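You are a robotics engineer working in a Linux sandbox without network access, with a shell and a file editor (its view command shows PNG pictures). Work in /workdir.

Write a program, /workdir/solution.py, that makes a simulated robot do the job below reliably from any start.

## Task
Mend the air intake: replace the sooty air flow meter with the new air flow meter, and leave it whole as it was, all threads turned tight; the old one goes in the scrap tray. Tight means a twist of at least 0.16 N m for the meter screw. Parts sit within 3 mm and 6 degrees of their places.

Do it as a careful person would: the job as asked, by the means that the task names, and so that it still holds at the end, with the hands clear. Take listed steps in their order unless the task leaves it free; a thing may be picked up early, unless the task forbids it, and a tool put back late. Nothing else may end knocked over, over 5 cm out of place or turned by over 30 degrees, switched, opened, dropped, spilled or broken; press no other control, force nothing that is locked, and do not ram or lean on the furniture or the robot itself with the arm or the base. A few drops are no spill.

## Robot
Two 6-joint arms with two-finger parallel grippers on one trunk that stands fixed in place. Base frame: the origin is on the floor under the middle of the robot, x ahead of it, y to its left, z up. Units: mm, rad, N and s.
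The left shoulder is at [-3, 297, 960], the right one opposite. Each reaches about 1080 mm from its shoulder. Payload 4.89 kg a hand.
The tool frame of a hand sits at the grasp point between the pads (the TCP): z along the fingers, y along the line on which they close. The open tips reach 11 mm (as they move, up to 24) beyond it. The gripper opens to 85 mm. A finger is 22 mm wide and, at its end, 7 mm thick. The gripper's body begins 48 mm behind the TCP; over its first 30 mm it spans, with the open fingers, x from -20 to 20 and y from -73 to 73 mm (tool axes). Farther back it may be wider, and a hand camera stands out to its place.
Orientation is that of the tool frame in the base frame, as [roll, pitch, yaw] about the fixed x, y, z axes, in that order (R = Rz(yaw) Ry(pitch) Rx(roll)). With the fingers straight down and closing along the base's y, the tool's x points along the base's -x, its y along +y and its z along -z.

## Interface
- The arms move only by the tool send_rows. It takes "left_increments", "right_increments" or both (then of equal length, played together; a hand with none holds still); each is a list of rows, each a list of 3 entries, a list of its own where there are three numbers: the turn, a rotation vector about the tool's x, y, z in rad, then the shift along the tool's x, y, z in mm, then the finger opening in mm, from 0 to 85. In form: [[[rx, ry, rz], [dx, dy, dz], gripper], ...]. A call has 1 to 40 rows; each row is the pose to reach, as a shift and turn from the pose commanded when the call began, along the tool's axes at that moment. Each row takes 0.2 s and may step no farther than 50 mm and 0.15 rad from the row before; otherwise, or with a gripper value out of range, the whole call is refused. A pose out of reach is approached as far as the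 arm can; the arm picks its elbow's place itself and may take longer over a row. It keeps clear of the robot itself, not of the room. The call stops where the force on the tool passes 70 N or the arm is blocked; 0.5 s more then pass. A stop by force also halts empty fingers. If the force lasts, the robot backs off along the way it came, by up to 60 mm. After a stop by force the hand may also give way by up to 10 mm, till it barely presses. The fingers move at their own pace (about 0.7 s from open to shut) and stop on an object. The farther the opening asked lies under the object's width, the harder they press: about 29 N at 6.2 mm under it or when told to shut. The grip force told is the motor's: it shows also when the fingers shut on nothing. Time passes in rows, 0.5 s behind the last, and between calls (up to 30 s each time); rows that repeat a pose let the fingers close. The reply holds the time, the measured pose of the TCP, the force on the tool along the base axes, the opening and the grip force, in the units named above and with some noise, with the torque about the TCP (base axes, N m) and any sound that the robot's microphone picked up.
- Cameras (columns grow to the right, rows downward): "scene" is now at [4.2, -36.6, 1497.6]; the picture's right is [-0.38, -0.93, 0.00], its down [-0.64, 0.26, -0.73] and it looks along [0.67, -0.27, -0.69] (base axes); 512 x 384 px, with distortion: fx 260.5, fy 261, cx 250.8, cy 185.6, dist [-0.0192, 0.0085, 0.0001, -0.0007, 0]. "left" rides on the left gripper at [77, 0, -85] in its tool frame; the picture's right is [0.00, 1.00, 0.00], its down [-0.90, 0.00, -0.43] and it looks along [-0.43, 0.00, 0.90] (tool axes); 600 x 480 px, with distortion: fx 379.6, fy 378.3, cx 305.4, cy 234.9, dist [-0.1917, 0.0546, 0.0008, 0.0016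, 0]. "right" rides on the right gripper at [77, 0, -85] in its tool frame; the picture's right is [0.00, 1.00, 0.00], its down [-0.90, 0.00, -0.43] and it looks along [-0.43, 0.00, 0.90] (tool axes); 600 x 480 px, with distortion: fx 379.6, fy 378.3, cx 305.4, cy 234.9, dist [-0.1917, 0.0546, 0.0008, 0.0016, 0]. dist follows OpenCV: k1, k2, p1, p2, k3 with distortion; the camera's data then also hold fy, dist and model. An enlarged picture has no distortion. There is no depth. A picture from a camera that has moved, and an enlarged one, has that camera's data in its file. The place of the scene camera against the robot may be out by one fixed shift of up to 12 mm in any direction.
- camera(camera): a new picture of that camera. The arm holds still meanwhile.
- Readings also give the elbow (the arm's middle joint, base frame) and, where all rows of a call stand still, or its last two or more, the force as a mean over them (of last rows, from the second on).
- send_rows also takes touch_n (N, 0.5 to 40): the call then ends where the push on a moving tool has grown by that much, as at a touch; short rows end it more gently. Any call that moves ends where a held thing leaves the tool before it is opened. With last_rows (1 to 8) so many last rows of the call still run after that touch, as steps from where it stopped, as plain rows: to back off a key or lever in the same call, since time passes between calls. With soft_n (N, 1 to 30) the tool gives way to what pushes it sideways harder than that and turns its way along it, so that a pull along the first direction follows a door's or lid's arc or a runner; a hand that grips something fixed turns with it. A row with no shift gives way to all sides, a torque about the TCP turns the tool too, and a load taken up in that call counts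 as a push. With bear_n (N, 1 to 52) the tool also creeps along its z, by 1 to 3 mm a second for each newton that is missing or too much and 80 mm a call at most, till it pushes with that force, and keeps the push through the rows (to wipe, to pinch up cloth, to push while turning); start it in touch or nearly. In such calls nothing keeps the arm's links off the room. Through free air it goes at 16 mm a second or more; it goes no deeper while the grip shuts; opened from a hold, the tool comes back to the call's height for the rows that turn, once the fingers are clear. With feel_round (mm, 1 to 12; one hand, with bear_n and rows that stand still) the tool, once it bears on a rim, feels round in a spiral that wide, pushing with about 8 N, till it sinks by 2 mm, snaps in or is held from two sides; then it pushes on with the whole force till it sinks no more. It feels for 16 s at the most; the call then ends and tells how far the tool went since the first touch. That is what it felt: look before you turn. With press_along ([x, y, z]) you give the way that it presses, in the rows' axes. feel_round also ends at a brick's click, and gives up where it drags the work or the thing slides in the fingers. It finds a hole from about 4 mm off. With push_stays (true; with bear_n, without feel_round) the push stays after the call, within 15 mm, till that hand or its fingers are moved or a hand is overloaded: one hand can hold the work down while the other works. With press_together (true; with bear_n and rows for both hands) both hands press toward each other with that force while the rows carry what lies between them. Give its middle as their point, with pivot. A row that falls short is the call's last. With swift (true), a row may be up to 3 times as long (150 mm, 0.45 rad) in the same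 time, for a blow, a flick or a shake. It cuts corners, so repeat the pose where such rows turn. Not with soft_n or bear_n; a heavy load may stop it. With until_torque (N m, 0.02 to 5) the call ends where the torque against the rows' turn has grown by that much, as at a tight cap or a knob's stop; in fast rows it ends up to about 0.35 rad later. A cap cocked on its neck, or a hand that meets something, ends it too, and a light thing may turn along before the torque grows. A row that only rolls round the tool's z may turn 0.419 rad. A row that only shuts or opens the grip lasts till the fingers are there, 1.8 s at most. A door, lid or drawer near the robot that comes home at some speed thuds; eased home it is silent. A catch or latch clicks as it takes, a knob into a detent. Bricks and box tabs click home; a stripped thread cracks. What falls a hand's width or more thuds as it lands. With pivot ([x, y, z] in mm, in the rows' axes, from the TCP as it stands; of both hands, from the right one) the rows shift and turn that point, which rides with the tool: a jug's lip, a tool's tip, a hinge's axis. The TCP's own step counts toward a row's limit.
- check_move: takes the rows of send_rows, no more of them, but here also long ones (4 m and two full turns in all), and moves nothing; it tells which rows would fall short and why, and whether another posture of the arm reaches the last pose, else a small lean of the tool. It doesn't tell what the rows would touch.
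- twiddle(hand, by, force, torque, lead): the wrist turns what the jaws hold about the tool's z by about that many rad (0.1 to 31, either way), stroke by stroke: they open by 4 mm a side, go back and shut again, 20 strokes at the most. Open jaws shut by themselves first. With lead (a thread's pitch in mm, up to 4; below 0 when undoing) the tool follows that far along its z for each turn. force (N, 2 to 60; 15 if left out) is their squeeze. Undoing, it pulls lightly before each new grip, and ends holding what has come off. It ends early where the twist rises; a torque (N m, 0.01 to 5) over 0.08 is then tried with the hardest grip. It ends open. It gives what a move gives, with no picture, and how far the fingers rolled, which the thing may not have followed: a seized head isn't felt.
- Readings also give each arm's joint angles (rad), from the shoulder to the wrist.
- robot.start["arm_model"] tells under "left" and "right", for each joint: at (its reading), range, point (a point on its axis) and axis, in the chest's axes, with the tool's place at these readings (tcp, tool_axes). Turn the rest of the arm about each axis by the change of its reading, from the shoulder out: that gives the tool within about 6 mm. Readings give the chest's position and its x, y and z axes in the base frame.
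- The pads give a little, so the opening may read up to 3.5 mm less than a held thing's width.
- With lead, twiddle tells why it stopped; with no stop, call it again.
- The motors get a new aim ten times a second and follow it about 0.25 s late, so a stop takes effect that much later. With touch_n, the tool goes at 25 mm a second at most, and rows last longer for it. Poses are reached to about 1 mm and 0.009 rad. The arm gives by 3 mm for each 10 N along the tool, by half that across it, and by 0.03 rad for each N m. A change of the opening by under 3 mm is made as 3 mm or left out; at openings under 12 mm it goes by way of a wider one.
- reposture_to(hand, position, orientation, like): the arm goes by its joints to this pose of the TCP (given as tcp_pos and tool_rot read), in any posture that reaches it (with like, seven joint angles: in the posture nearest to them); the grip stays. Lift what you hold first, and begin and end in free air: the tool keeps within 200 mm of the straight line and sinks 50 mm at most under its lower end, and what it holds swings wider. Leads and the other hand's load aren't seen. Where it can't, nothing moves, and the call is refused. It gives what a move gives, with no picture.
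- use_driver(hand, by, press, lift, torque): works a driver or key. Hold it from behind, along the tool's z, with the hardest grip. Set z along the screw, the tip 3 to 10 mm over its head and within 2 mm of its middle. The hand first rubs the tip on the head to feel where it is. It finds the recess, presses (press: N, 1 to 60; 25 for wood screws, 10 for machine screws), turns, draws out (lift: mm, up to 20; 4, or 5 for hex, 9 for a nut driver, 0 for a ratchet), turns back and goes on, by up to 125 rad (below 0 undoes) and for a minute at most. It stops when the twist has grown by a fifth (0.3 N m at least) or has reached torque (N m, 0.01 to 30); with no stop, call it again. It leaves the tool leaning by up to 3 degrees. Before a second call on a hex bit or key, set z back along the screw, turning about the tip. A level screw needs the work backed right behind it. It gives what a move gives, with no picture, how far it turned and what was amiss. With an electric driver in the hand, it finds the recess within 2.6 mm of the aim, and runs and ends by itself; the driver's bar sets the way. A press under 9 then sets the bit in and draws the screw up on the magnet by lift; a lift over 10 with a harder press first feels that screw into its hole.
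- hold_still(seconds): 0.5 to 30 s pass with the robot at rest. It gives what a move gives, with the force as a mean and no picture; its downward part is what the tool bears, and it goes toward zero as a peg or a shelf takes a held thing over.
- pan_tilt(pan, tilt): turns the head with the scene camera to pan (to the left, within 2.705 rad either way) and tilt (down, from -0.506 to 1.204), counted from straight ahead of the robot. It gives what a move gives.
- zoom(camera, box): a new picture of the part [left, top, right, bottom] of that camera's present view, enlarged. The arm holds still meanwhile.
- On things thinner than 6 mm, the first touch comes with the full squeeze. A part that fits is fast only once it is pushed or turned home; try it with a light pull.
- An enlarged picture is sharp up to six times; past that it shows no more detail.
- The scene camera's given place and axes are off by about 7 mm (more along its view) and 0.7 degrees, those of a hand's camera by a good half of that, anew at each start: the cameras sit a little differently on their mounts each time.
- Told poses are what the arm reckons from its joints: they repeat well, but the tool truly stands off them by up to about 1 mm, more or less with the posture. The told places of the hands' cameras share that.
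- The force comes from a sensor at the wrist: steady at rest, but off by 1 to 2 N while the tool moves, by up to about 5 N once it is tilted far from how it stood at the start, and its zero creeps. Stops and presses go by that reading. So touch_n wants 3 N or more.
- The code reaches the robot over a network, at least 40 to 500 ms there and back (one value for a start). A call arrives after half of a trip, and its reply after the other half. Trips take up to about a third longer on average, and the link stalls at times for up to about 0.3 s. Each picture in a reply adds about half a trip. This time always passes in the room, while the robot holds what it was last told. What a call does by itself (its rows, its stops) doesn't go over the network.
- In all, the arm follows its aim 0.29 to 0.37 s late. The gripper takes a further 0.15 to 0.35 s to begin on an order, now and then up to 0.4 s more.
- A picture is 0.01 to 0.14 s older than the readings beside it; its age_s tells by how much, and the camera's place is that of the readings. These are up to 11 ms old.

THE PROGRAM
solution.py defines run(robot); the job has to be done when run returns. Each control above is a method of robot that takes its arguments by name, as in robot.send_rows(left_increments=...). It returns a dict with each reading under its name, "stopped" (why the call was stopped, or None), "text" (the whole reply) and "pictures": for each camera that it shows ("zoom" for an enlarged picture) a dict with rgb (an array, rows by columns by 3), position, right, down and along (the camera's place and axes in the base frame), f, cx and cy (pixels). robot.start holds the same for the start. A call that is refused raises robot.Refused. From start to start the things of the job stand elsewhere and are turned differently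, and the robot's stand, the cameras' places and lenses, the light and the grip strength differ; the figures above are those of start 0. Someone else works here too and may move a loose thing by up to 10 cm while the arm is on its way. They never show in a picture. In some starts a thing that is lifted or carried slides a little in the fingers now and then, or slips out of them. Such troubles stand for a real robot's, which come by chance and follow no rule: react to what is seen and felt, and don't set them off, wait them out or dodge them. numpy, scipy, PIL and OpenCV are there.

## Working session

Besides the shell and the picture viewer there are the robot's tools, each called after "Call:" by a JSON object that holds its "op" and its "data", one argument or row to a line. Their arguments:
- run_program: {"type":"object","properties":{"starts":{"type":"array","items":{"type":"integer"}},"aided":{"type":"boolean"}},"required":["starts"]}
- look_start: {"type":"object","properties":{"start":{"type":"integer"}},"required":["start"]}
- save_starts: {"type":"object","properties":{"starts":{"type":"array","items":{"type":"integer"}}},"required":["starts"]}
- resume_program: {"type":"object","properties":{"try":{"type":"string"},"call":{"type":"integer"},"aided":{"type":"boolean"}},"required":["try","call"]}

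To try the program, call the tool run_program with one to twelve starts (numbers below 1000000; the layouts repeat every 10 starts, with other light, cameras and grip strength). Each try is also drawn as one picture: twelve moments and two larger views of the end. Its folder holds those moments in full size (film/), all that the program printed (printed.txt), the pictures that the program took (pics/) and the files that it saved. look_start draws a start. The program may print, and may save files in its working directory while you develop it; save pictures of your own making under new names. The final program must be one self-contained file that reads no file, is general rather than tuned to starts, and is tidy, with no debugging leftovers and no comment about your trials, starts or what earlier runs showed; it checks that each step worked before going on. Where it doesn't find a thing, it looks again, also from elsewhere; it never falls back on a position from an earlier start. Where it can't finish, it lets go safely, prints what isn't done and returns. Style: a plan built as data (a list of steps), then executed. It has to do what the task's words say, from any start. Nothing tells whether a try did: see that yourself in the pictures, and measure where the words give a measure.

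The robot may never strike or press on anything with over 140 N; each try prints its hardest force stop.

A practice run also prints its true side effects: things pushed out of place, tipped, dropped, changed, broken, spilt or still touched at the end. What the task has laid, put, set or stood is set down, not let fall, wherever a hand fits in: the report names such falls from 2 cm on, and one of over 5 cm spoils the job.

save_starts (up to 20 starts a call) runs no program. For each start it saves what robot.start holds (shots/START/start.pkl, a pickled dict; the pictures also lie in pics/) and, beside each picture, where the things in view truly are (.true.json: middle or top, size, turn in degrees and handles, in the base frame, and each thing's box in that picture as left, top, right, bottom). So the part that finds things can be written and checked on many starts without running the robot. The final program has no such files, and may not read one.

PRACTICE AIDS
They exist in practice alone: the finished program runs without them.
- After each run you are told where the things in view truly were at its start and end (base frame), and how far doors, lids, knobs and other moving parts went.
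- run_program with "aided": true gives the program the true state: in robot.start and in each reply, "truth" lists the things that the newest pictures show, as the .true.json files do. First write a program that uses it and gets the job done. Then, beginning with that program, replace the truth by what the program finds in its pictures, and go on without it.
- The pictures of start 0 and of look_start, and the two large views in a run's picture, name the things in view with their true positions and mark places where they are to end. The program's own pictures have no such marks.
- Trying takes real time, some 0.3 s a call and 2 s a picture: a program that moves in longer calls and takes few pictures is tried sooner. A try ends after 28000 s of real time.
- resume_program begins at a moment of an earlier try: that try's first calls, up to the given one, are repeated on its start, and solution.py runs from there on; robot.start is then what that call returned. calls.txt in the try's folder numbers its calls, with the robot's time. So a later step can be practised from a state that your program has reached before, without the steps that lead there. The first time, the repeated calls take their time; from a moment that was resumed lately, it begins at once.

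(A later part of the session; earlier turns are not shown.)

Call:
{"op": "run_program", "data": {
  "starts": [90,91,92,93,94,95,96,97,98,99]
}}

```text
start 90: the program ran to its end; ended at 398 s after 239 calls; force stops 0; side effects: meter driver is still touched; picture: runs/046_start90/film.png
truly, at the start (base frame, mm): new air flow meter middle [630.0, -183.0, 777.0], turned 97.0 degrees; meter screw middle [799.0, -248.0, 837.0], turned -45.0 degrees; meter screw middle [822.0, -294.0, 837.0], turned -45.0 degrees; sooty air flow meter middle [816.0, -265.0, 822.0], turned -45.0 degrees; scrap tray top [926.0, -513.0, 744.0], turned -47.0 degrees; meter stand middle [615.0, -119.0, 765.0], turned -34.0 degrees; leaflet middle [929.0, -25.0, 873.0], turned -29.0 degrees
truly, at the end (base frame, mm): new air flow meter middle [592.0, -152.0, 777.0], turned 120.0 degrees; scrap tray top [926.0, -513.0, 744.0], turned -47.0 degrees; green screwdriver middle [588.0, 99.0, 913.0], turned -78.0 degrees; meter stand middle [615.0, -119.0, 765.0], turned -34.0 degrees; leaflet middle [929.0, -25.0, 873.0], turned -29.0 degrees
r RAISED the driver met the left fingers
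fetch the driver: the driver met the left fingers
[ 233  391.7] recover [] -> None  
[ 233  391.7]   place_for_load  -> P([595.05 100.23 804.79] y-15.0 t0.0)  
[ 236  393.3]   see_handle [] -> P([68.27  0.19 96.46] y-143.0 t140.0)  
[ 239  397.6]        stop: stopped in row 8 (right hand): the force on the tool changed by as much as was asked; the commanded pose now lies on the row's line, as far along as the tool go
[ 239  397.6]   feel [P([585.82  97.75 922.65] y-164.9 t140.5), 6.00, 5.00] -> 41.85 r p=[586.7  97.4 964.5] f=[-1.2  0.4  0. ] m=[-0.07 -0.19 -0.05] w=30.8 q5=0.33 
[ 239  397.6] pass_driver RAISED the driver met the left fingers
fetch the driver: the driver met the left fingers
[ 239  397.6] FAILED fetch the driver
[ 239  397.6] end
..........................................................................................................................................................................................................................................................................................................................................................................................................................................................................................................................................................................................................................................................................................................................................................................................................................................................................................................................................................................................................................................................................................................................................................................................................................................................................................................................................................................................................................................................................................................................................................................................................................................................................................................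..........................................................

start 91: the program ran to its end; ended at 1245 s after 712 calls; force stops 0; side effects: none; picture: runs/046_start91/film.png
truly, at the start (base frame, mm): new air flow meter middle [713.0, -68.0, 776.0], turned -2.0 degrees; meter screw middle [799.0, -247.0, 837.0], turned -45.0 degrees; meter screw middle [822.0, -293.0, 837.0], turned -45.0 degrees; sooty air flow meter middle [816.0, -265.0, 822.0], turned -45.0 degrees; scrap tray top [931.0, -511.0, 744.0], turned -71.0 degrees; meter stand middle [663.0, -60.0, 765.0], turned -19.0 degrees
truly, at the end (base frame, mm): new air flow meter middle [816.0, -265.0, 822.0], turned -45.0 degrees; meter screw middle [799.0, -247.0, 838.0], turned 171.0 degrees; meter screw middle [822.0, -293.0, 838.0], turned 162.0 degrees; sooty air flow meter middle [931.0, -509.0, 758.0], turned 30.0 degrees; scrap tray top [931.0, -511.0, 744.0], turned -71.0 degrees
0)  
[ 696 1214.3] still_stands [rack] -> True  
[ 697 1214.3] see_handle [] -> P([39.88  0.15 97.66] y-180.0 t155.4)  
[ 700 1225.0]      stop: stopped in row 32 (right hand): the force on the tool changed by as much as was asked; the commanded pose now lies on the row's line, as far along as the tool g
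[ 700 1225.0] feel [P([1043.93 -338.32  842.73] y-168.2 t155.0), 5.00, 2.50] -> 7.98 r p=[1044.5 -338.   850.7] f=[ 0.  -0.6  1.5] m=[0.13 0.   0.05] w=26.9 q5=-0.26 
[ 701 1226.9]   grip [40.90] -> 40.90 r p=[1044.5 -338.   850.7] f=[-0.5 -0.5  1.1] m=[0.1  0.01 0.04] w=40.9 q5=-0.26 
[ 702 1229.0] let_go [] -> None  
[ 708 1236.4] find_near [driver] -> P([1048.37 -337.29  745.43] y13.8 t0.4)  
[ 708 1236.4]      shares [0.86]
[ 708 1236.4] ==== 16 take the hands clear
[ 712 1245.0] end
....................................................................................................................................................................................................................................................................................................................................................................................................................................................................................................................................................................................................................................................................................................................................................................................................................................................................................................................................................................................................................................................................................................................................................................................................................................................................................................................................................................................................................................................................................................................................................................................................................................................................................................................................................................

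start 92: the program ran to its end; ended at 394 s after 735 calls; force stops 0; side effects: meter driver is still touched; picture: runs/046_start92/film.png
truly, at the start (base frame, mm): new air flow meter middle [893.0, 50.0, 755.0], turned -134.0 degrees; meter screw middle [893.0, -223.0, 837.0], turned -45.0 degrees; sooty air flow meter middle [887.0, -195.0, 822.0], turned -45.0 degrees; scrap tray top [966.0, -405.0, 744.0], turned -33.0 degrees; meter stand middle [772.0, 24.0, 765.0], turned -38.0 degrees
truly, at the end (base frame, mm): new air flow meter middle [754.0, -2.0, 777.0], turned -59.0 degrees; scrap tray top [966.0, -405.0, 744.0], turned -33.0 degrees; green screwdriver middle [662.0, 233.0, 868.0], turned -14.0 degrees; meter stand middle [772.0, 24.0, 765.0], turned -38.0 degrees
ld meet the other arm; short by 46.0 mm and 0.332 rad; no clear posture reaches the last pose from here; it does with the tool turned by [0.192, 0.14, 0.105] rad about the base axes)
[ 732  383.5]   check_move False P([ 583.94  249.95 1028.26] y167.3 t144.0) right hand would fall short: row 9, 10 (row 9: the arm would meet the other arm; short by 36.0 mm and 0.279 rad; no clear posture reaches the last pose from here; it does with the tool turned by [0.192, 0.14, 0.105] rad about the base axes)
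[ 735  393.9] find_near [driver] -> P([661.03 232.23 804.77] y47.0 t0.3)  cpu 2.2
[ 735  393.9]      shares [0.83]
[ 735  393.9] choose_grasp RAISED the hand cannot get at the driver
undo the first screw: the hand cannot get at the driver
[ 735  393.9] FAILED undo the first screw
[ 735  393.9] end
....................................................................................................................................................................................................................................................................................................................................................................................................................................................................................................................................................................................................................................................................................................................................................................................................................................................................................................................................................................................................................................................................................................................................................................................................................................................................................................................................................................................................................................................................................................................................................................................................................................................................................................................................................................

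start 93: the program ran to its end; ended at 974 s after 497 calls; force stops 0; side effects: none; picture: runs/046_start93/film.png
truly, at the start (base frame, mm): new air flow meter middle [646.0, -178.0, 757.0], turned -123.0 degrees; meter screw middle [834.0, -212.0, 837.0], turned -45.0 degrees; meter screw middle [858.0, -258.0, 837.0], turned -45.0 degrees; sooty air flow meter middle [851.0, -230.0, 822.0], turned -45.0 degrees; scrap tray top [923.0, -430.0, 744.0], turned -59.0 degrees; meter stand middle [653.0, -57.0, 765.0], turned -34.0 degrees
truly, at the end (base frame, mm): new air flow meter middle [851.0, -230.0, 822.0], turned -45.0 degrees; meter screw middle [834.0, -212.0, 838.0], turned 83.0 degrees; meter screw middle [858.0, -258.0, 838.0], turned 166.0 degrees; sooty air flow meter middle [922.0, -432.0, 758.0], turned 31.0 degrees; scrap tray top [923.0, -430.0, 744.0], turned -59.0 degrees
  -> P([1040.88 -310.96  744.95] y14.9 t0.0)  
[ 482  948.3] see_handle [] -> P([39.61  0.38 98.08] y179.9 t155.4)  
[ 485  956.8]      stop: stopped in row 32 (right hand): the force on the tool changed by as much as was asked; the commanded pose now lies on the row's line, as far along as the tool g
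[ 485  956.8] feel [P([1036.27 -312.19  842.79] y-165.1 t155.0), 5.00, 2.50] -> 7.70 r p=[1036.7 -312.2  850.5] f=[ 0.2 -0.5  1.4] m=[ 0.04 -0.06  0.04] w=28.1 q5=-0.29 
[ 486  958.0]   grip [42.40] -> 42.10 r p=[1036.6 -312.2  850.4] f=[ 0.  -0.1  1. ] m=[0.01 0.03 0.02] w=42.1 q5=-0.29 
[ 487  959.9] let_go [] -> None  
[ 493  966.4] find_near [driver] -> P([1041.11 -309.49  744.39] y20.6 t0.6)  
[ 493  966.4]      shares [0.86]
[ 493  966.4] ==== 16 take the hands clear
[ 497  973.8] end
....................................................................................................................................................................................................................................................................................................................................................................................................................................................................................................................................................................................................................................................................................................................................................................................................................................................................................................................................................................................................................................................................................................................................................................................................................................................................................................................................................................................................................................................................................................................................................................................................................................................................................................................................................................

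start 94: the program ran to its end; ended at 999 s after 748 calls; force stops 0; side effects: none; picture: runs/046_start94/film.png
truly, at the start (base frame, mm): new air flow meter middle [706.0, -135.0, 757.0], turned 83.0 degrees; sooty air flow meter middle [851.0, -230.0, 822.0], turned -45.0 degrees; scrap tray top [954.0, -499.0, 744.0], turned -49.0 degrees; meter stand middle [661.0, -74.0, 765.0], turned -45.0 degrees
truly, at the end (base frame, mm): new air flow meter middle [852.0, -230.0, 822.0], turned -45.0 degrees; meter screw middle [834.0, -212.0, 838.0], turned 124.0 degrees; meter screw middle [858.0, -258.0, 838.0], turned -130.0 degrees; sooty air flow meter middle [956.0, -502.0, 758.0], turned 30.0 degrees; scrap tray top [954.0, -499.0, 744.0], turned -49.0 degrees
[ 732  976.5] still_stands [rack] -> True  
[ 733  976.5] see_handle [] -> P([41.29  0.17 98.33] y-179.9 t154.8)  
[ 736  984.7]      stop: stopped in row 31 (right hand): the force on the tool changed by as much as was asked; the commanded pose now lies on the row's line, as far along as the tool g
[ 736  984.7] feel [P([1040.9  -320.88  843.61] y159.1 t155.0), 5.00, 2.50] -> 10.29 r p=[1040.5 -321.2  853.9] f=[-0.7 -1.   0.7] m=[ 0.09 -0.17  0.13] w=26.9 q5=0.34 
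[ 737  985.9]   grip [41.20] -> 41.70 r p=[1040.6 -321.2  854. ] f=[-1.5 -1.  -0.3] m=[ 0.09 -0.23  0.12] w=41.7 q5=0.34 
[ 738  987.6] let_go [] -> None  
[ 744  992.3] find_near [driver] -> P([1044.58 -322.67  745.23] y-20.2 t0.2)  
[ 744  992.3]      shares [0.95]
[ 744  992.3] ==== 16 take the hands clear
[ 748  998.5] end
....................................................................................................................................................................................................................................................................................................................................................................................................................................................................................................................................................................................................................................................................................................................................................................................................................................................................................................................................................................................................................................................................................................................................................................................................................................................................................................................................................................................................................................................................................................................................................................................................................................................................................................................................................................

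start 95: the program ran to its end; ended at 1572 s after 1054 calls; force stops 0; side effects: meter driver is still touched; picture: runs/046_start95/film.png
truly, at the start (base frame, mm): new air flow meter middle [517.0, -115.0, 757.0], turned -26.0 degrees; meter screw middle [799.0, -247.0, 837.0], turned -45.0 degrees; sooty air flow meter middle [816.0, -265.0, 822.0], turned -45.0 degrees; scrap tray top [902.0, -478.0, 744.0], turned -45.0 degrees; meter stand middle [626.0, -110.0, 765.0], turned -45.0 degrees; scrap tray middle [902.0, -478.0, 752.0], turned -45.0 degrees
truly, at the end (base frame, mm): new air flow meter middle [816.0, -265.0, 822.0], turned -45.0 degrees; scrap tray top [902.0, -478.0, 744.0], turned -45.0 degrees; green screwdriver middle [592.0, 96.0, 875.0], turned -14.0 degrees; meter stand middle [626.0, -109.0, 765.0], turned -45.0 degrees
   0.  ])  
[1046 1560.3]   place_for_load  -> P([596.08 110.9  805.2 ] y45.0 t0.0)  
[1049 1563.8]   see_handle [] -> P([65.45  0.08 99.96] y-144.3 t143.6)  
[1052 1568.9]   feel [P([594.01 104.73 924.87] y-104.8 t144.0), 6.00, 5.00] -> 1.04 r p=[594.  104.2 925.9] f=[ 2.5 -2.9  2.5] m=[-0.03  0.36  0.23] w=30.8 q5=-0.76 
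[1053 1570.5]   grip [0.00] -> 0.00 l p=[590.8 116.4 843.2] f=[ 0.6 -1.3 -0.8] m=[ 0.02 -0.01  0.1 ] w=0.0 q5=-0.38 
[1054 1571.8]   grip [40.00] -> 39.60 l p=[591.1 116.6 843.1] f=[ 1.8  0.1 -0.9] m=[ 0.03 -0.01  0.15] w=39.6 q5=-0.38 
[1054 1571.8] pass_driver RAISED the left fingers did not close on the driver's blade
stand the driver in its rack: the left fingers did not close on the driver's blade
[1054 1571.8] FAILED stand the driver in its rack
[1054 1571.8] end
....................................................................................................................................................................................................................................................................................................................................................................................................................................................................................................................................................................................................................................................................................................................................................................................................................................................................................................................................................................................................................................................................................................................................................................................................................................................................................................................................................................................................................................................................................................................................................................................................................................................................................................................................................................

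start 96: the program ran to its end; ended at 1156 s after 780 calls; force stops 0; side effects: none; picture: runs/046_start96/film.png
truly, at the start (base frame, mm): new air flow meter middle [571.0, -18.0, 757.0], turned -1.0 degrees; meter screw middle [822.0, -293.0, 837.0], turned -45.0 degrees; sooty air flow meter middle [816.0, -265.0, 822.0], turned -45.0 degrees; scrap tray top [985.0, -486.0, 744.0], turned -10.0 degrees; meter stand middle [626.0, -110.0, 765.0], turned -45.0 degrees
truly, at the end (base frame, mm): new air flow meter middle [816.0, -265.0, 822.0], turned -45.0 degrees; meter screw middle [799.0, -247.0, 838.0], turned -39.0 degrees; meter screw middle [822.0, -293.0, 838.0], turned 170.0 degrees; sooty air flow meter middle [984.0, -486.0, 758.0], turned 90.0 degrees; scrap tray top [985.0, -486.0, 744.0], turned -10.0 degrees
)  
[ 764 1132.2] still_stands [rack] -> True  
[ 765 1132.2] see_handle [] -> P([40.   -0.37 99.13] y-117.9 t155.9)  
[ 768 1140.9]      stop: stopped in row 32 (right hand): the force on the tool changed by as much as was asked; the commanded pose now lies on the row's line, as far along as the tool g
[ 768 1140.9] feel [P([1040.29 -295.02  843.86] y-164.2 t155.0), 5.00, 2.50] -> 7.44 r p=[1040.1 -295.4  851.3] f=[0.9 1.2 2.4] m=[-0.18  0.11 -0.1 ] w=26.8 q5=-0.29 
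[ 769 1142.3]   grip [40.80] -> 40.80 r p=[1040.  -295.4  851.1] f=[0.5 1.1 1.8] m=[-0.19  0.14 -0.1 ] w=40.8 q5=-0.29 
[ 770 1144.0] let_go [] -> None  
[ 776 1149.7] find_near [driver] -> P([1043.89 -294.18  745.38] y-43.9 t0.1)  
[ 776 1149.7]      shares [0.94]
[ 776 1149.7] ==== 16 take the hands clear
[ 780 1156.4] end
....................................................................................................................................................................................................................................................................................................................................................................................................................................................................................................................................................................................................................................................................................................................................................................................................................................................................................................................................................................................................................................................................................................................................................................................................................................................................................................................................................................................................................................................................................................................................................................................................................................................................................................................................................................

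start 97: the program ran to its end; ended at 362 s after 191 calls; force stops 0; side effects: meter driver is still touched; picture: runs/046_start97/film.png
truly, at the start (base frame, mm): new air flow meter middle [667.0, -105.0, 757.0], turned -103.0 degrees; meter screw middle [870.0, -177.0, 837.0], turned -45.0 degrees; meter screw middle [893.0, -223.0, 837.0], turned -45.0 degrees; sooty air flow meter middle [887.0, -195.0, 822.0], turned -45.0 degrees; scrap tray top [973.0, -417.0, 744.0], turned -37.0 degrees; meter stand middle [726.0, -33.0, 765.0], turned -72.0 degrees
truly, at the end (base frame, mm): new air flow meter middle [686.0, -47.0, 777.0], turned 120.0 degrees; meter screw middle [870.0, -177.0, 842.0], turned 139.0 degrees; meter screw middle [893.0, -223.0, 842.0], turned -130.0 degrees; sooty air flow meter middle [887.0, -195.0, 822.0], turned -45.0 degrees; scrap tray top [973.0, -417.0, 744.0], turned -37.0 degrees; green screwdriver middle [892.0, -223.0, 934.0], turned 139.0 degrees; meter stand middle [726.0, -33.0, 765.0], turned -72.0 degrees; tool stand middle [1102.0, -228.0, 770.0], turned -14.0 degrees; scrap tray middle [973.0, -417.0, 752.0], turned -37.0 degrees; leaflet middle [1093.0, 96.0, 873.0], turned -38.0 degrees
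.0)  
[ 189  357.4] pass_driver RAISED the right arm finds no way to [705. 186. 988.]
move the first screw to the new meter: the right arm finds no way to [705. 186. 988.]
[ 190  359.6] recover [] -> None  
[ 190  359.6]   place_for_load  -> P([705.41 186.95 805.64] y45.0 t0.0)  
[ 190  359.6] pass_driver RAISED the right arm finds no way to [705. 186. 988.]
move the first screw to the new meter: the right arm finds no way to [705. 186. 988.]
[ 191  361.8] recover [] -> None  
[ 191  361.8]   place_for_load  -> P([705.41 186.95 805.64] y45.0 t0.0)  
[ 191  361.8] pass_driver RAISED the right arm finds no way to [705. 186. 988.]
move the first screw to the new meter: the right arm finds no way to [705. 186. 988.]
[ 191  361.8] FAILED move the first screw to the new meter
[ 191  361.8] end
.................................................................................................................................................................................................................................................................................................................................................................................................................................................................................................................................................................................................................................................................................................................................................................................................................................................................................................................................................................................................................................................................................................................................................................................................................................................................................................................................................................................................................................................................................................................................................................................................................................................................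...................................................................................................

start 98: the program ran to its end; ended at 114 s after 72 calls; force stops 0; side effects: meter new is still touched; picture: runs/046_start98/film.png
truly, at the start (base frame, mm): new air flow meter middle [627.0, 10.0, 776.0], turned 152.0 degrees; meter screw middle [799.0, -248.0, 837.0], turned -45.0 degrees; sooty air flow meter middle [816.0, -265.0, 822.0], turned -45.0 degrees; scrap tray top [1005.0, -469.0, 744.0], turned -43.0 degrees; meter stand middle [655.0, -33.0, 765.0], turned -50.0 degrees
truly, at the end (base frame, mm): new air flow meter middle [625.0, -59.0, 837.0], turned 120.0 degrees; meter screw middle [799.0, -248.0, 837.0], turned -45.0 degrees; sooty air flow meter middle [816.0, -265.0, 822.0], turned -45.0 degrees; scrap tray top [1005.0, -469.0, 744.0], turned -43.0 degrees; meter stand middle [656.0, -33.0, 765.0], turned -50.0 degrees; tool stand middle [995.0, -264.0, 770.0], turned -40.0 degrees
and the new meter in the meter stand: there is no room to lay the new meter down
[  71  111.9] recover [] -> None  
[  71  111.9]   place_for_load  -> None  
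[  71  111.9]   place_for_load  -> None  
[  71  111.9]   place_for_load  -> None  
[  71  111.9] lay_handier RAISED there is no room to lay the new meter down
stand the new meter in the meter stand: there is no room to lay the new meter down
[  72  114.1] recover [] -> None  
[  72  114.1]   place_for_load  -> None  
[  72  114.1]   place_for_load  -> None  
[  72  114.1]   place_for_load  -> None  
[  72  114.1] lay_handier RAISED there is no room to lay the new meter down
stand the new meter in the meter stand: there is no room to lay the new meter down
[  72  114.1] FAILED stand the new meter in the meter stand
[  72  114.1] end
....................................................................................................................................................................................................................................................................................................................................................................................................................................................................................................................................................................................................................................................................................................................................................................................................................................................................................................................................................................................................................................................................................................................................................................................................................................................................................................................................................................................................................................................................................................................................................................................................................................................................................................................................................................

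start 99: the program ran to its end; ended at 2174 s after 1164 calls; force stops 0; side effects: meter driver is still touched; meter old was dropped, not set down; picture: runs/046_start99/film.png
truly, at the start (base frame, mm): new air flow meter middle [609.0, -209.0, 757.0], turned -41.0 degrees; meter screw middle [799.0, -248.0, 837.0], turned -45.0 degrees; meter screw middle [822.0, -294.0, 837.0], turned -45.0 degrees; sooty air flow meter middle [816.0, -265.0, 822.0], turned -45.0 degrees; scrap tray top [906.0, -483.0, 744.0], turned -63.0 degrees; meter stand middle [626.0, -110.0, 765.0], turned -45.0 degrees
truly, at the end (base frame, mm): new air flow meter middle [604.0, -140.0, 777.0], turned -164.0 degrees; sooty air flow meter middle [813.0, -95.0, 771.0], turned -78.0 degrees; scrap tray top [906.0, -483.0, 744.0], turned -63.0 degrees; green screwdriver middle [667.0, 110.0, 867.0], turned -143.0 degrees; meter stand middle [628.0, -110.0, 765.0], turned -44.0 degrees; leaflet middle [1111.0, -95.0, 873.0], turned -40.0 degrees; tool stand middle [1052.0, -357.0, 770.0], turned -5.0 degrees; scrap tray middle [906.0, -483.0, 752.0], turned -63.0 degrees
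he old meter
[1157 2153.9]   choose_push [old meter] -> [P([ 883.02 -162.16  770.01] y-119.7 t180.0), P([ 848.37 -127.51  770.01] y-119.7 t180.0)]  
[1160 2165.3]   feel [P([ 883.02 -162.16  770.01] y-119.7 t180.0), 6.00, 5.00] -> 0.40 r p=[ 883.6 -162.1  770.4] f=[0.2 0.  1.2] m=[-0.01  0.04  0.01] w=0.0 q5=-0.91 
[1161 2169.0]   feel [P([ 848.37 -127.51  770.01] y-119.7 t180.0), 8.00, 4.00] -> 0.51 r p=[ 848.8 -127.8  770.5] f=[0.4 0.4 0. ] m=[-0.06  0.05  0.02] w=0.0 q5=-0.86 
[1164 2174.1]   grip [50.00] -> 49.70 r p=[ 850.3 -129.6  839.8] f=[-0.5  0.6 -1. ] m=[-0.12 -0.05  0.  ] w=49.7 q5=-0.86 
[1164 2174.1] nudge [old meter] -> None  
lay the old meter in the scrap tray: the hand cannot get at the old meter
[1164 2174.1] FAILED lay the old meter in the scrap tray
[1164 2174.1] end
.................................................................................................................................................................................................................................................................................................................................................................................................................................................................................................................................................................................................................................................................................................................................................................................................................................................................................................................................................................................................................................................................................................................................................................................................................................................................................................................................................................................................................................................................................................................................................................................................................................................................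...................................................................................................
```

```bash
cd /workdir/dev; for s in 90 91 92 93 94 95 96 97 98 99; do echo == $s $(grep choose_depot ../runs/046_start$s/printed.txt | cut -c1-120); grep -v "^\[" ../runs/046_start$s/printed.txt | grep -v "^\.\.\." | uniq -c | cut -c1-160; done
```

```text
== 90
      1 fetch the driver: the driver slipped out of the fingers
      2 fetch the driver: the hand cannot get at the driver
      2 fetch the driver: the fingers met something on the way to the driver
      5 fetch the driver: the driver met the left fingers
== 91
      1 drive the second screw tight: the driver does not turn the screw down
== 92
     10 undo the first screw: the hand cannot get at the driver
== 93
      1 undo the first screw: the driver does not turn the screw out
== 94
      1 stand the new meter in the meter stand: the hand cannot get at the new meter
      1 drive the first screw tight: the driver has shifted in the fingers
== 95
      1 fetch the driver: the driver slipped out of the fingers
      2 fetch the driver: the driver met the left fingers
      1 drive the second screw tight: the driver does not turn the screw down
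      1 stand the driver in its rack: the driver slipped out of the fingers
      1 stand the driver in its rack: the fingers met something on the way to the driver
      1 stand the driver in its rack: the hand cannot get at the driver
      1 stand the driver in its rack: the driver slipped out of the fingers
      3 stand the driver in its rack: the driver met something on its way down
      1 stand the driver in its rack: the driver slipped out of the fingers
      1 stand the driver in its rack: the driver met the left fingers
      1 stand the driver in its rack: the left fingers did not close on the driver's blade
== 96
      2 undo the first screw: the driver does not turn the screw out
      1 undo the second screw: the driver does not turn the screw out
      1 move the first screw to the new meter: the screw does not go into the ear
== 97
     10 move the first screw to the new meter: the right arm finds no way to [705. 186. 988.]
== 98
      1 stand the new meter in the meter stand: the new meter met something on its way down
      9 stand the new meter in the meter stand: there is no room to lay the new meter down
== 99
      2 move the first screw to the new meter: the driver slipped out of the fingers
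      1 lay the old meter in the scrap tray: the old meter slipped out of the fingers
      2 lay the old meter in the scrap tray: the old meter is not to be found
      7 lay the old meter in the scrap tray: the hand cannot get at the old meter
```

```bash
cd /workdir/dev; cat show.sh; grep -v "check_move\|shares\|stop:\|\.\.\.\.\." ../runs/046_start90/printed.txt | cut -c1-190 | sed -n 20,140p
```

```text
#!/bin/bash
# show.sh [dir] [width]: printed.txt of the newest run
d=${1:-$(ls -d /workdir/runs/* | tail -1)}; [ -d "$d" ] || d=$(ls -d /workdir/runs/$1* | tail -1)
echo $d; cut -c1-${2:-220} $d/printed.txt
[  62   97.1] feel [P([ 595.33 -149.53  813.27] y-150.0 t180.0), 5.00, 2.50] -> 8.73 r p=[ 595.2 -149.5  822. ] f=[ 0.1 -0.1  1.2] m=[0.02 0.03 0.03] w=28.1 q5=-0.28 
[  63   98.4]   grip [42.10] -> 42.10 r p=[ 595.2 -149.6  822. ] f=[ 0.  -0.4  0.8] m=[0.07 0.01 0.03] w=42.1 q5=-0.28 
[  64  100.4] let_go [] -> None  
[  70  110.0] find_near [new meter] -> P([ 595.51 -150.33  789.79] y119.4 t0.0)  
[  70  110.0] ==== 4 choose where to pass the driver
[  70  110.0] ==== 5 bring the left hand there
[  74  117.5] ==== 6 fetch the driver
[  83  128.0] find_loose [driver] -> P([1033.26 -399.52  744.6 ] y-26.0 t0.2)  cpu 2.6
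[  83  128.0] choose_grasp  -> G(w27.0 z[ 0.34 -0.   -0.94] y[0. 1. 0.])  
[  86  134.6]   still_there [driver] -> True  
[  87  138.3]   feel [P([1030.2  -397.56  848.02] y154.1 t160.0), 6.00, 5.00] -> 0.32 r p=[1030.  -397.6  848.3] f=[-0.8  0.5  0.8] m=[-0.04 -0.03  0.05] w=42.1 q5=0.35 
[  88  140.1]   grip [0.00] -> 26.90 r p=[1030.2 -397.7  847.6] f=[-0.9  0.3  0.5] m=[-0.01 -0.09  0.05] w=26.9 q5=0.35 
[  88  140.1] take [driver, G(w27.0 z[ 0.34 -0.   -0.94] y[0. 1. 0.])] -> None  
[  89  144.5] feel [P([1030.16 -397.6   932.97] y154.1 t160.1), 15.00, 5.00] -> -0.03 r p=[1030.1 -397.7  933. ] f=[-0.8  0.  -1.1] m=[ 0.   -0.09  0.05] w=26.9 q5=0.35 
[  90  144.5] see_handle [] -> P([31.65  0.4  98.21] y-179.9 t160.0)  
[  90  144.5]   place_for_load  -> P([595.05 100.23 804.79] y45.0 t0.0)  
[  92  147.8]      SOUND: heard: thud, thud
[  92  147.8] pass_driver RAISED the driver slipped out of the fingers
fetch the driver: the driver slipped out of the fingers
[  94  151.6]   grip [14.00] -> 14.00 r p=[ 904.4 -255.2  949.7] f=[-0.5 -0.2  0.1] m=[ 0.04 -0.03  0.02] w=14.0 q5=0.14 
[  94  151.6] recover [] -> None  
[ 106  163.8] find_loose [driver] -> P([ 952.47 -433.88  754.82] y-17.4 t90.9)  cpu 2.7
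[ 106  163.8] choose_grasp RAISED the hand cannot get at the driver
[ 106  163.8] choose_grasp RAISED the hand cannot get at the driver
[ 106  163.8]   choose_push [driver] -> [P([ 959.8  -394.51  787.15] y-135.3 t134.2), P([ 953.07 -369.39  787.15] y-135.3 t134.2)]  cpu 3.3
[ 109  178.0]   feel [P([ 959.8  -394.51  787.15] y-135.3 t134.2), 6.00, 5.00] -> 0.45 r p=[ 959.9 -394.7  787.6] f=[-1.7  0.9  0.7] m=[-0.15 -0.14 -0.1 ] w=0.0 q5=-0.91 
[ 110  180.3]   feel [P([ 953.07 -369.39  787.15] y-135.3 t134.2), 8.00, 4.00] -> 1.08 r p=[ 953.1 -370.5  787.6] f=[-1.7 -1.5  2.8] m=[-0.12 -0.11 -0.08] w=0.0 q5=-0.87 
[ 113  185.3]   grip [50.00] -> 50.40 r p=[ 953.7 -372.1  856.7] f=[-1.4  0.8  0. ] m=[-0.1  -0.13 -0.1 ] w=50.4 q5=-0.88 
[ 113  185.3] nudge [driver] -> None  cpu 3.4
fetch the driver: the hand cannot get at the driver
[ 114  187.6] recover [] -> None  
[ 123  195.9] find_loose [driver] -> P([ 944.63 -417.85  755.2 ] y-25.8 t91.0)  cpu 2.4
[ 123  195.9] choose_grasp RAISED the hand cannot get at the driver
[ 123  195.9] choose_grasp RAISED the hand cannot get at the driver
[ 123  195.9]   choose_push [driver] -> [P([ 967.1  -382.47  786.42] y145.2 t180.0), P([ 967.1  -333.47  786.42] y145.2 t180.0)]  cpu 5.7
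[ 126  210.6]   feel [P([ 967.1  -382.47  786.42] y145.2 t180.0), 6.00, 5.00] -> -0.02 r p=[ 967.  -382.   786.4] f=[0.  0.2 0.8] m=[-0.02  0.   -0.01] w=0.0 q5=0.50 
[ 127  214.2]   feel [P([ 967.1  -333.47  786.42] y145.2 t180.0), 8.00, 4.00] -> 0.13 r p=[ 967.4 -333.6  786. ] f=[-0.2 -1.   0.9] m=[0.09 0.03 0.01] w=0.0 q5=0.56 
[ 130  219.0]   grip [50.00] -> 49.70 r p=[ 966.7 -336.8  856. ] f=[-0.1  0.1 -0.1] m=[ 0.01 -0.01  0.  ] w=49.7 q5=0.55 
[ 130  219.0] nudge [driver] -> None  cpu 5.8
fetch the driver: the hand cannot get at the driver
[ 131  221.2] recover [] -> None  
[ 140  230.3] find_loose [driver] -> P([ 943.64 -376.99  754.61] y-31.7 t90.7)  cpu 2.6
[ 140  230.3] choose_grasp RAISED the hand cannot get at the driver
[ 140  230.3] choose_grasp  -> G(w6.0 z[ 0.98  0.17 -0.  ] y[-0.17  0.98  0.  ])  cpu 2.2
[ 143  237.5]   still_there [driver] -> True  
[ 144  240.4]   feel [P([ 955.03 -346.34  771.18] y-120.3 t161.6), 6.00, 5.00] -> 26.94 r p=[ 948.5 -342.8  797.1] f=[ 0.9 -1.4  1.3] m=[0.13 0.07 0.05] w=19.6 q5=-1.08 
[ 144  240.4] take RAISED the fingers met something on the way to the driver
fetch the driver: the fingers met something on the way to the driver
[ 146  245.3]   feel [P([ 937.01 -335.37  839.97] y-120.4 t162.3), 25.00, 5.00] -> -1.09 r p=[ 935.5 -334.1  840.5] f=[-0.6  0.  -0.3] m=[ 0.05 -0.08  0.02] w=19.6 q5=-1.07 
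[ 146  245.3] recover [] -> None  
[ 155  254.1] find_loose [driver] -> P([ 943.37 -376.94  754.41] y-32.0 t90.8)  cpu 2.2
[ 155  254.1] choose_grasp RAISED the hand cannot get at the driver
[ 155  254.1] choose_grasp  -> G(w6.0 z[ 0.98  0.17 -0.  ] y[ 0.17 -0.98  0.  ])  
[ 158  261.1]   still_there [driver] -> True  
[ 159  264.3]   feel [P([ 955.33 -346.59  771.14] y59.5 t163.5), 6.00, 5.00] -> 20.70 r p=[ 951.4 -343.8  791.3] f=[-0.2 -0.2  0.1] m=[ 0.06 -0.03  0.04] w=20.0 q5=2.06 
[ 159  264.3] take RAISED the fingers met something on the way to the driver
fetch the driver: the fingers met something on the way to the driver
[ 161  269.3]   feel [P([ 940.68 -337.02  834.48] y59.4 t163.6), 25.00, 5.00] -> 0.28 r p=[ 939.7 -336.7  833.9] f=[-0.5 -0.1 -0.2] m=[ 0.04 -0.03  0.05] w=19.6 q5=2.07 
[ 161  269.3] recover [] -> None  
[ 170  279.5] find_loose [driver] -> P([ 943.47 -376.93  754.41] y-31.9 t90.7)  cpu 2.6
[ 170  279.5] choose_grasp RAISED the hand cannot get at the driver
[ 170  279.5] choose_grasp  -> G(w30.5 z[0.81 0.47 0.34] y[-0.5   0.87  0.  ])  cpu 2.1
[ 173  286.9]   still_there [driver] -> True  
[ 174  290.4]   feel [P([ 992.64 -295.32  772.31] y-121.6 t160.5), 6.00, 5.00] -> 0.17 r p=[ 992.7 -295.3  772.5] f=[-0.5  0.4  0.7] m=[-0.07 -0.08  0.  ] w=44.9 q5=-1.11 
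[ 175  292.6]   grip [0.00] -> 30.80 r p=[ 992.7 -295.3  772.6] f=[-0.5  0.4  0.8] m=[-0.08 -0.09 -0.01] w=30.8 q5=-1.11 
[ 175  292.6] take [driver, G(w30.5 z[0.81 0.47 0.34] y[-0.5   0.87  0.  ])] -> None  
[ 176  297.0] feel [P([ 992.67 -295.31  857.42] y-121.5 t160.5), 15.00, 5.00] -> 0.12 r p=[ 992.8 -295.   857.3] f=[-0.6  0.8 -0.7] m=[-0.07 -0.12 -0.05] w=30.8 q5=-1.11 
[ 176  297.0] pass_driver [None] -> False  
[ 176  297.0]   place_for_load  -> P([ 414.43 -114.77  753.79] y-60.0 t90.0)  
[ 179  307.9]   feel [P([496.78 -67.23 765.09] y-150.0 t160.0), 5.00, 2.50] -> 8.32 r p=[497.1 -66.7 773.4] f=[-0.9  0.8  1. ] m=[-0.08 -0.11  0.  ] w=30.8 q5=-0.09 
[ 180  309.4]     grip [44.80] -> 44.90 r p=[497.1 -66.7 773.4] f=[-1.3  0.4  1. ] m=[-0.07 -0.13  0.  ] w=44.9 q5=-0.09 
[ 181  311.4]   let_go [] -> None  
[ 181  311.4] lay_handier [] -> None  
[ 190  322.8] find_loose [driver] -> P([ 416.01 -115.8   754.17] y-60.0 t90.3)  cpu 2.3
[ 194  333.3] choose_grasp  -> G(w30.5 z[ 0.75  0.43 -0.5 ] y[-0.5   0.87  0.  ])  
[ 197  337.3]   still_there [driver] -> True  
[ 198  340.8]   feel [P([512.68 -58.83 771.19] y-149.5 t149.7), 6.00, 5.00] -> -0.64 r p=[512.5 -58.7 770.5] f=[ 0.5 -0.1  0.5] m=[ 0.06 -0.01 -0.06] w=44.9 q5=-0.07 
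[ 199  343.1]   grip [0.00] -> 30.80 r p=[512.6 -58.8 770.8] f=[ 0.7 -0.5  0.9] m=[ 0.1  -0.03 -0.08] w=30.8 q5=-0.07 
[ 199  343.1] take [driver, G(w30.5 z[ 0.75  0.43 -0.5 ] y[-0.5   0.87  0.  ])] -> None  
[ 200  347.5] feel [P([512.62 -58.8  855.96] y-149.5 t149.6), 15.00, 5.00] -> -0.04 r p=[512.7 -59.  856. ] f=[ 0.5 -0.5 -1. ] m=[ 0.07  0.07 -0.11] w=30.8 q5=-0.07 
[ 201  347.5] see_handle [] -> P([89.35  0.08 69.68] y-130.2 t119.3)  
[ 205  355.7]   place_for_load  -> P([595.05 100.23 804.79] y-15.0 t0.0)  
[ 208  361.1]   see_handle [] -> P([68.09  0.19 97.54] y-143.2 t140.5)  
[ 211  365.5]   feel [P([585.82  97.75 923.36] y-164.9 t140.5), 6.00, 5.00] -> 46.25 r p=[587.   97.6 969.6] f=[0.  0.2 0.8] m=[-0.08 -0.26 -0.01] w=30.8 q5=0.33 
[ 211  365.5] pass_driver RAISED the driver met the left fingers
fetch the driver: the driver met the left fingers
[ 212  367.8] recover [] -> None  
[ 212  367.8]   place_for_load  -> P([595.05 100.23 804.79] y-15.0 t0.0)  
[ 215  369.4]   see_handle [] -> P([68.6  -0.05 97.  ] y-143.0 t140.0)  
[ 218  373.4]   feel [P([585.82  97.75 923.36] y-164.9 t140.5), 6.00, 5.00] -> 45.63 r p=[585.9  97.3 969. ] f=[-0.9  0.3  0.2] m=[-0.04 -0.23 -0.02] w=30.8 q5=0.33 
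[ 218  373.4] pass_driver RAISED the driver met the left fingers
fetch the driver: the driver met the left fingers
[ 219  375.6] recover [] -> None  
[ 219  375.6]   place_for_load  -> P([595.05 100.23 804.79] y-15.0 t0.0)  
[ 222  377.3]   see_handle [] -> P([68.22 -0.27 97.11] y-143.1 t140.3)  
[ 225  381.5]   feel [P([585.82  97.75 923.36] y-164.9 t140.5), 6.00, 5.00] -> 43.34 r p=[586.5  97.8 966.7] f=[-0.9  0.2  0.8] m=[-0.08 -0.18 -0.02] w=30.8 q5=0.33 
[ 225  381.5] pass_driver RAISED the driver met the left fingers
fetch the driver: the driver met the left fingers
[ 226  383.7] recover [] -> None  
[ 226  383.7]   place_for_load  -> P([595.05 100.23 804.79] y-15.0 t0.0)  
[ 229  385.4]   see_handle [] -> P([68.27  0.19 96.69] y-143.0 t140.1)  
[ 232  389.5]   feel [P([585.82  97.75 923.36] y-164.9 t140.5), 6.00, 5.00] -> 42.14 r p=[586.   97.6 965.5] f=[-0.8  0.4  0.8] m=[-0.08 -0.11 -0.05] w=30.8 q5=0.33 
[ 232  389.5] pass_driver RAISED the driver met the left fingers
fetch the driver: the driver met the left fingers
[ 233  391.7] recover [] -> None  
[ 233  391.7]   place_for_load  -> P([595.05 100.23 804.79] y-15.0 t0.0)  
[ 236  393.3]   see_handle [] -> P([68.27  0.19 96.46] y-143.0 t140.0)  
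[ 239  397.6]   feel [P([585.82  97.75 922.65] y-164.9 t140.5), 6.00, 5.00] -> 41.85 r p=[586.7  97.4 964.5] f=[-1.2  0.4  0. ] m=[-0.07 -0.19 -0.05] w=30.8 q5=0.33 
[ 239  397.6] pass_driver RAISED the driver met the left fingers
fetch the driver: the driver met the left fingers
[ 239  397.6] FAILED fetch the driver
[ 239  397.6] end
```

```bash
cd /workdir/dev; cat pic_at.py mont.py; ls ../runs/046_start90/pics | tail -30; ls ../runs/046_start90/film
```

```text
"""pic_at.py run lo hi ... : picture files taken between these call numbers"""
import sys,glob,re
run=sys.argv[1]; r=list(map(int,sys.argv[2:]))
calls=[(int(l.split()[0]),l.split()[3]) for l in open(f'/workdir/runs/{run}/calls.txt') if l.split()[0].isdigit()]
shots=[n for n,name in calls if name in('zoom','camera')]
files=[f for f in sorted(glob.glob(f'/workdir/runs/{run}/pics/*.png'),key=lambda f:int(f.split('/')[-1].split('_')[0])) if '/000_' not in f]
if len(shots)!=len(files): print('mismatch',len(shots),len(files),file=sys.stderr)
print(' '.join(f for n,f in zip(shots,files) if any(a<=n<=b for a,b in zip(r[::2],r[1::2]))))
import sys
from PIL import Image, ImageDraw
def mont(files, out, cols=3, w=600):
    ims=[Image.open(f).convert('RGB') for f in files]
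    ims=[m.resize((w,int(m.height*w/m.width)),Image.LANCZOS) if m.width!=w else m for m in ims]
    h=max(m.height for m in ims); rows=(len(ims)+cols-1)//cols
    W=Image.new('RGB',(w*min(cols,len(ims)),h*rows))
    for i,m in enumerate(ims):
        ImageDraw.Draw(m).text((3,3),'/'.join(files[i].split('/')[-3::2]),fill=(255,255,0))
        W.paste(m,((i%cols)*w,(i//cols)*h))
    W.save(out)
if __name__=='__main__':
    mont(sys.argv[3:],'/workdir/pics/m.png',int(sys.argv[1]),int(sys.argv[2]))
187_zoom.json
187_zoom.png
194_zoom.json
194_zoom.png
197_zoom.json
197_zoom.png
200_zoom.json
200_zoom.png
203_zoom.json
203_zoom.png
216_zoom.json
216_zoom.png
219_zoom.json
219_zoom.png
222_zoom.json
222_zoom.png
230_zoom.json
230_zoom.png
235_zoom.json
235_zoom.png
243_zoom.json
243_zoom.png
250_zoom.json
250_zoom.png
257_zoom.json
257_zoom.png
265_zoom.json
265_zoom.png
272_zoom.json
272_zoom.png
00_0s.png
01_20s.png
02_45s.png
03_67s.png
04_97s.png
05_118s.png
06_155s.png
07_183s.png
08_230s.png
09_273s.png
10_343s.png
11_398s.png
```

```bash
cd /workdir/dev; python3 mont.py 3 500 $(python3 pic_at.py 046_start90 195 237) ../runs/046_start90/film/11_398s.png; python3 pic_at.py 046_start90 195 237
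```

```text
/workdir/runs/046_start90/pics/230_zoom.png /workdir/runs/046_start90/pics/235_zoom.png /workdir/runs/046_start90/pics/243_zoom.png /workdir/runs/046_start90/pics/250_zoom.png /workdir/runs/046_start90/pics/257_zoom.png /workdir/runs/046_start90/pics/265_zoom.png /workdir/runs/046_start90/pics/272_zoom.png
```

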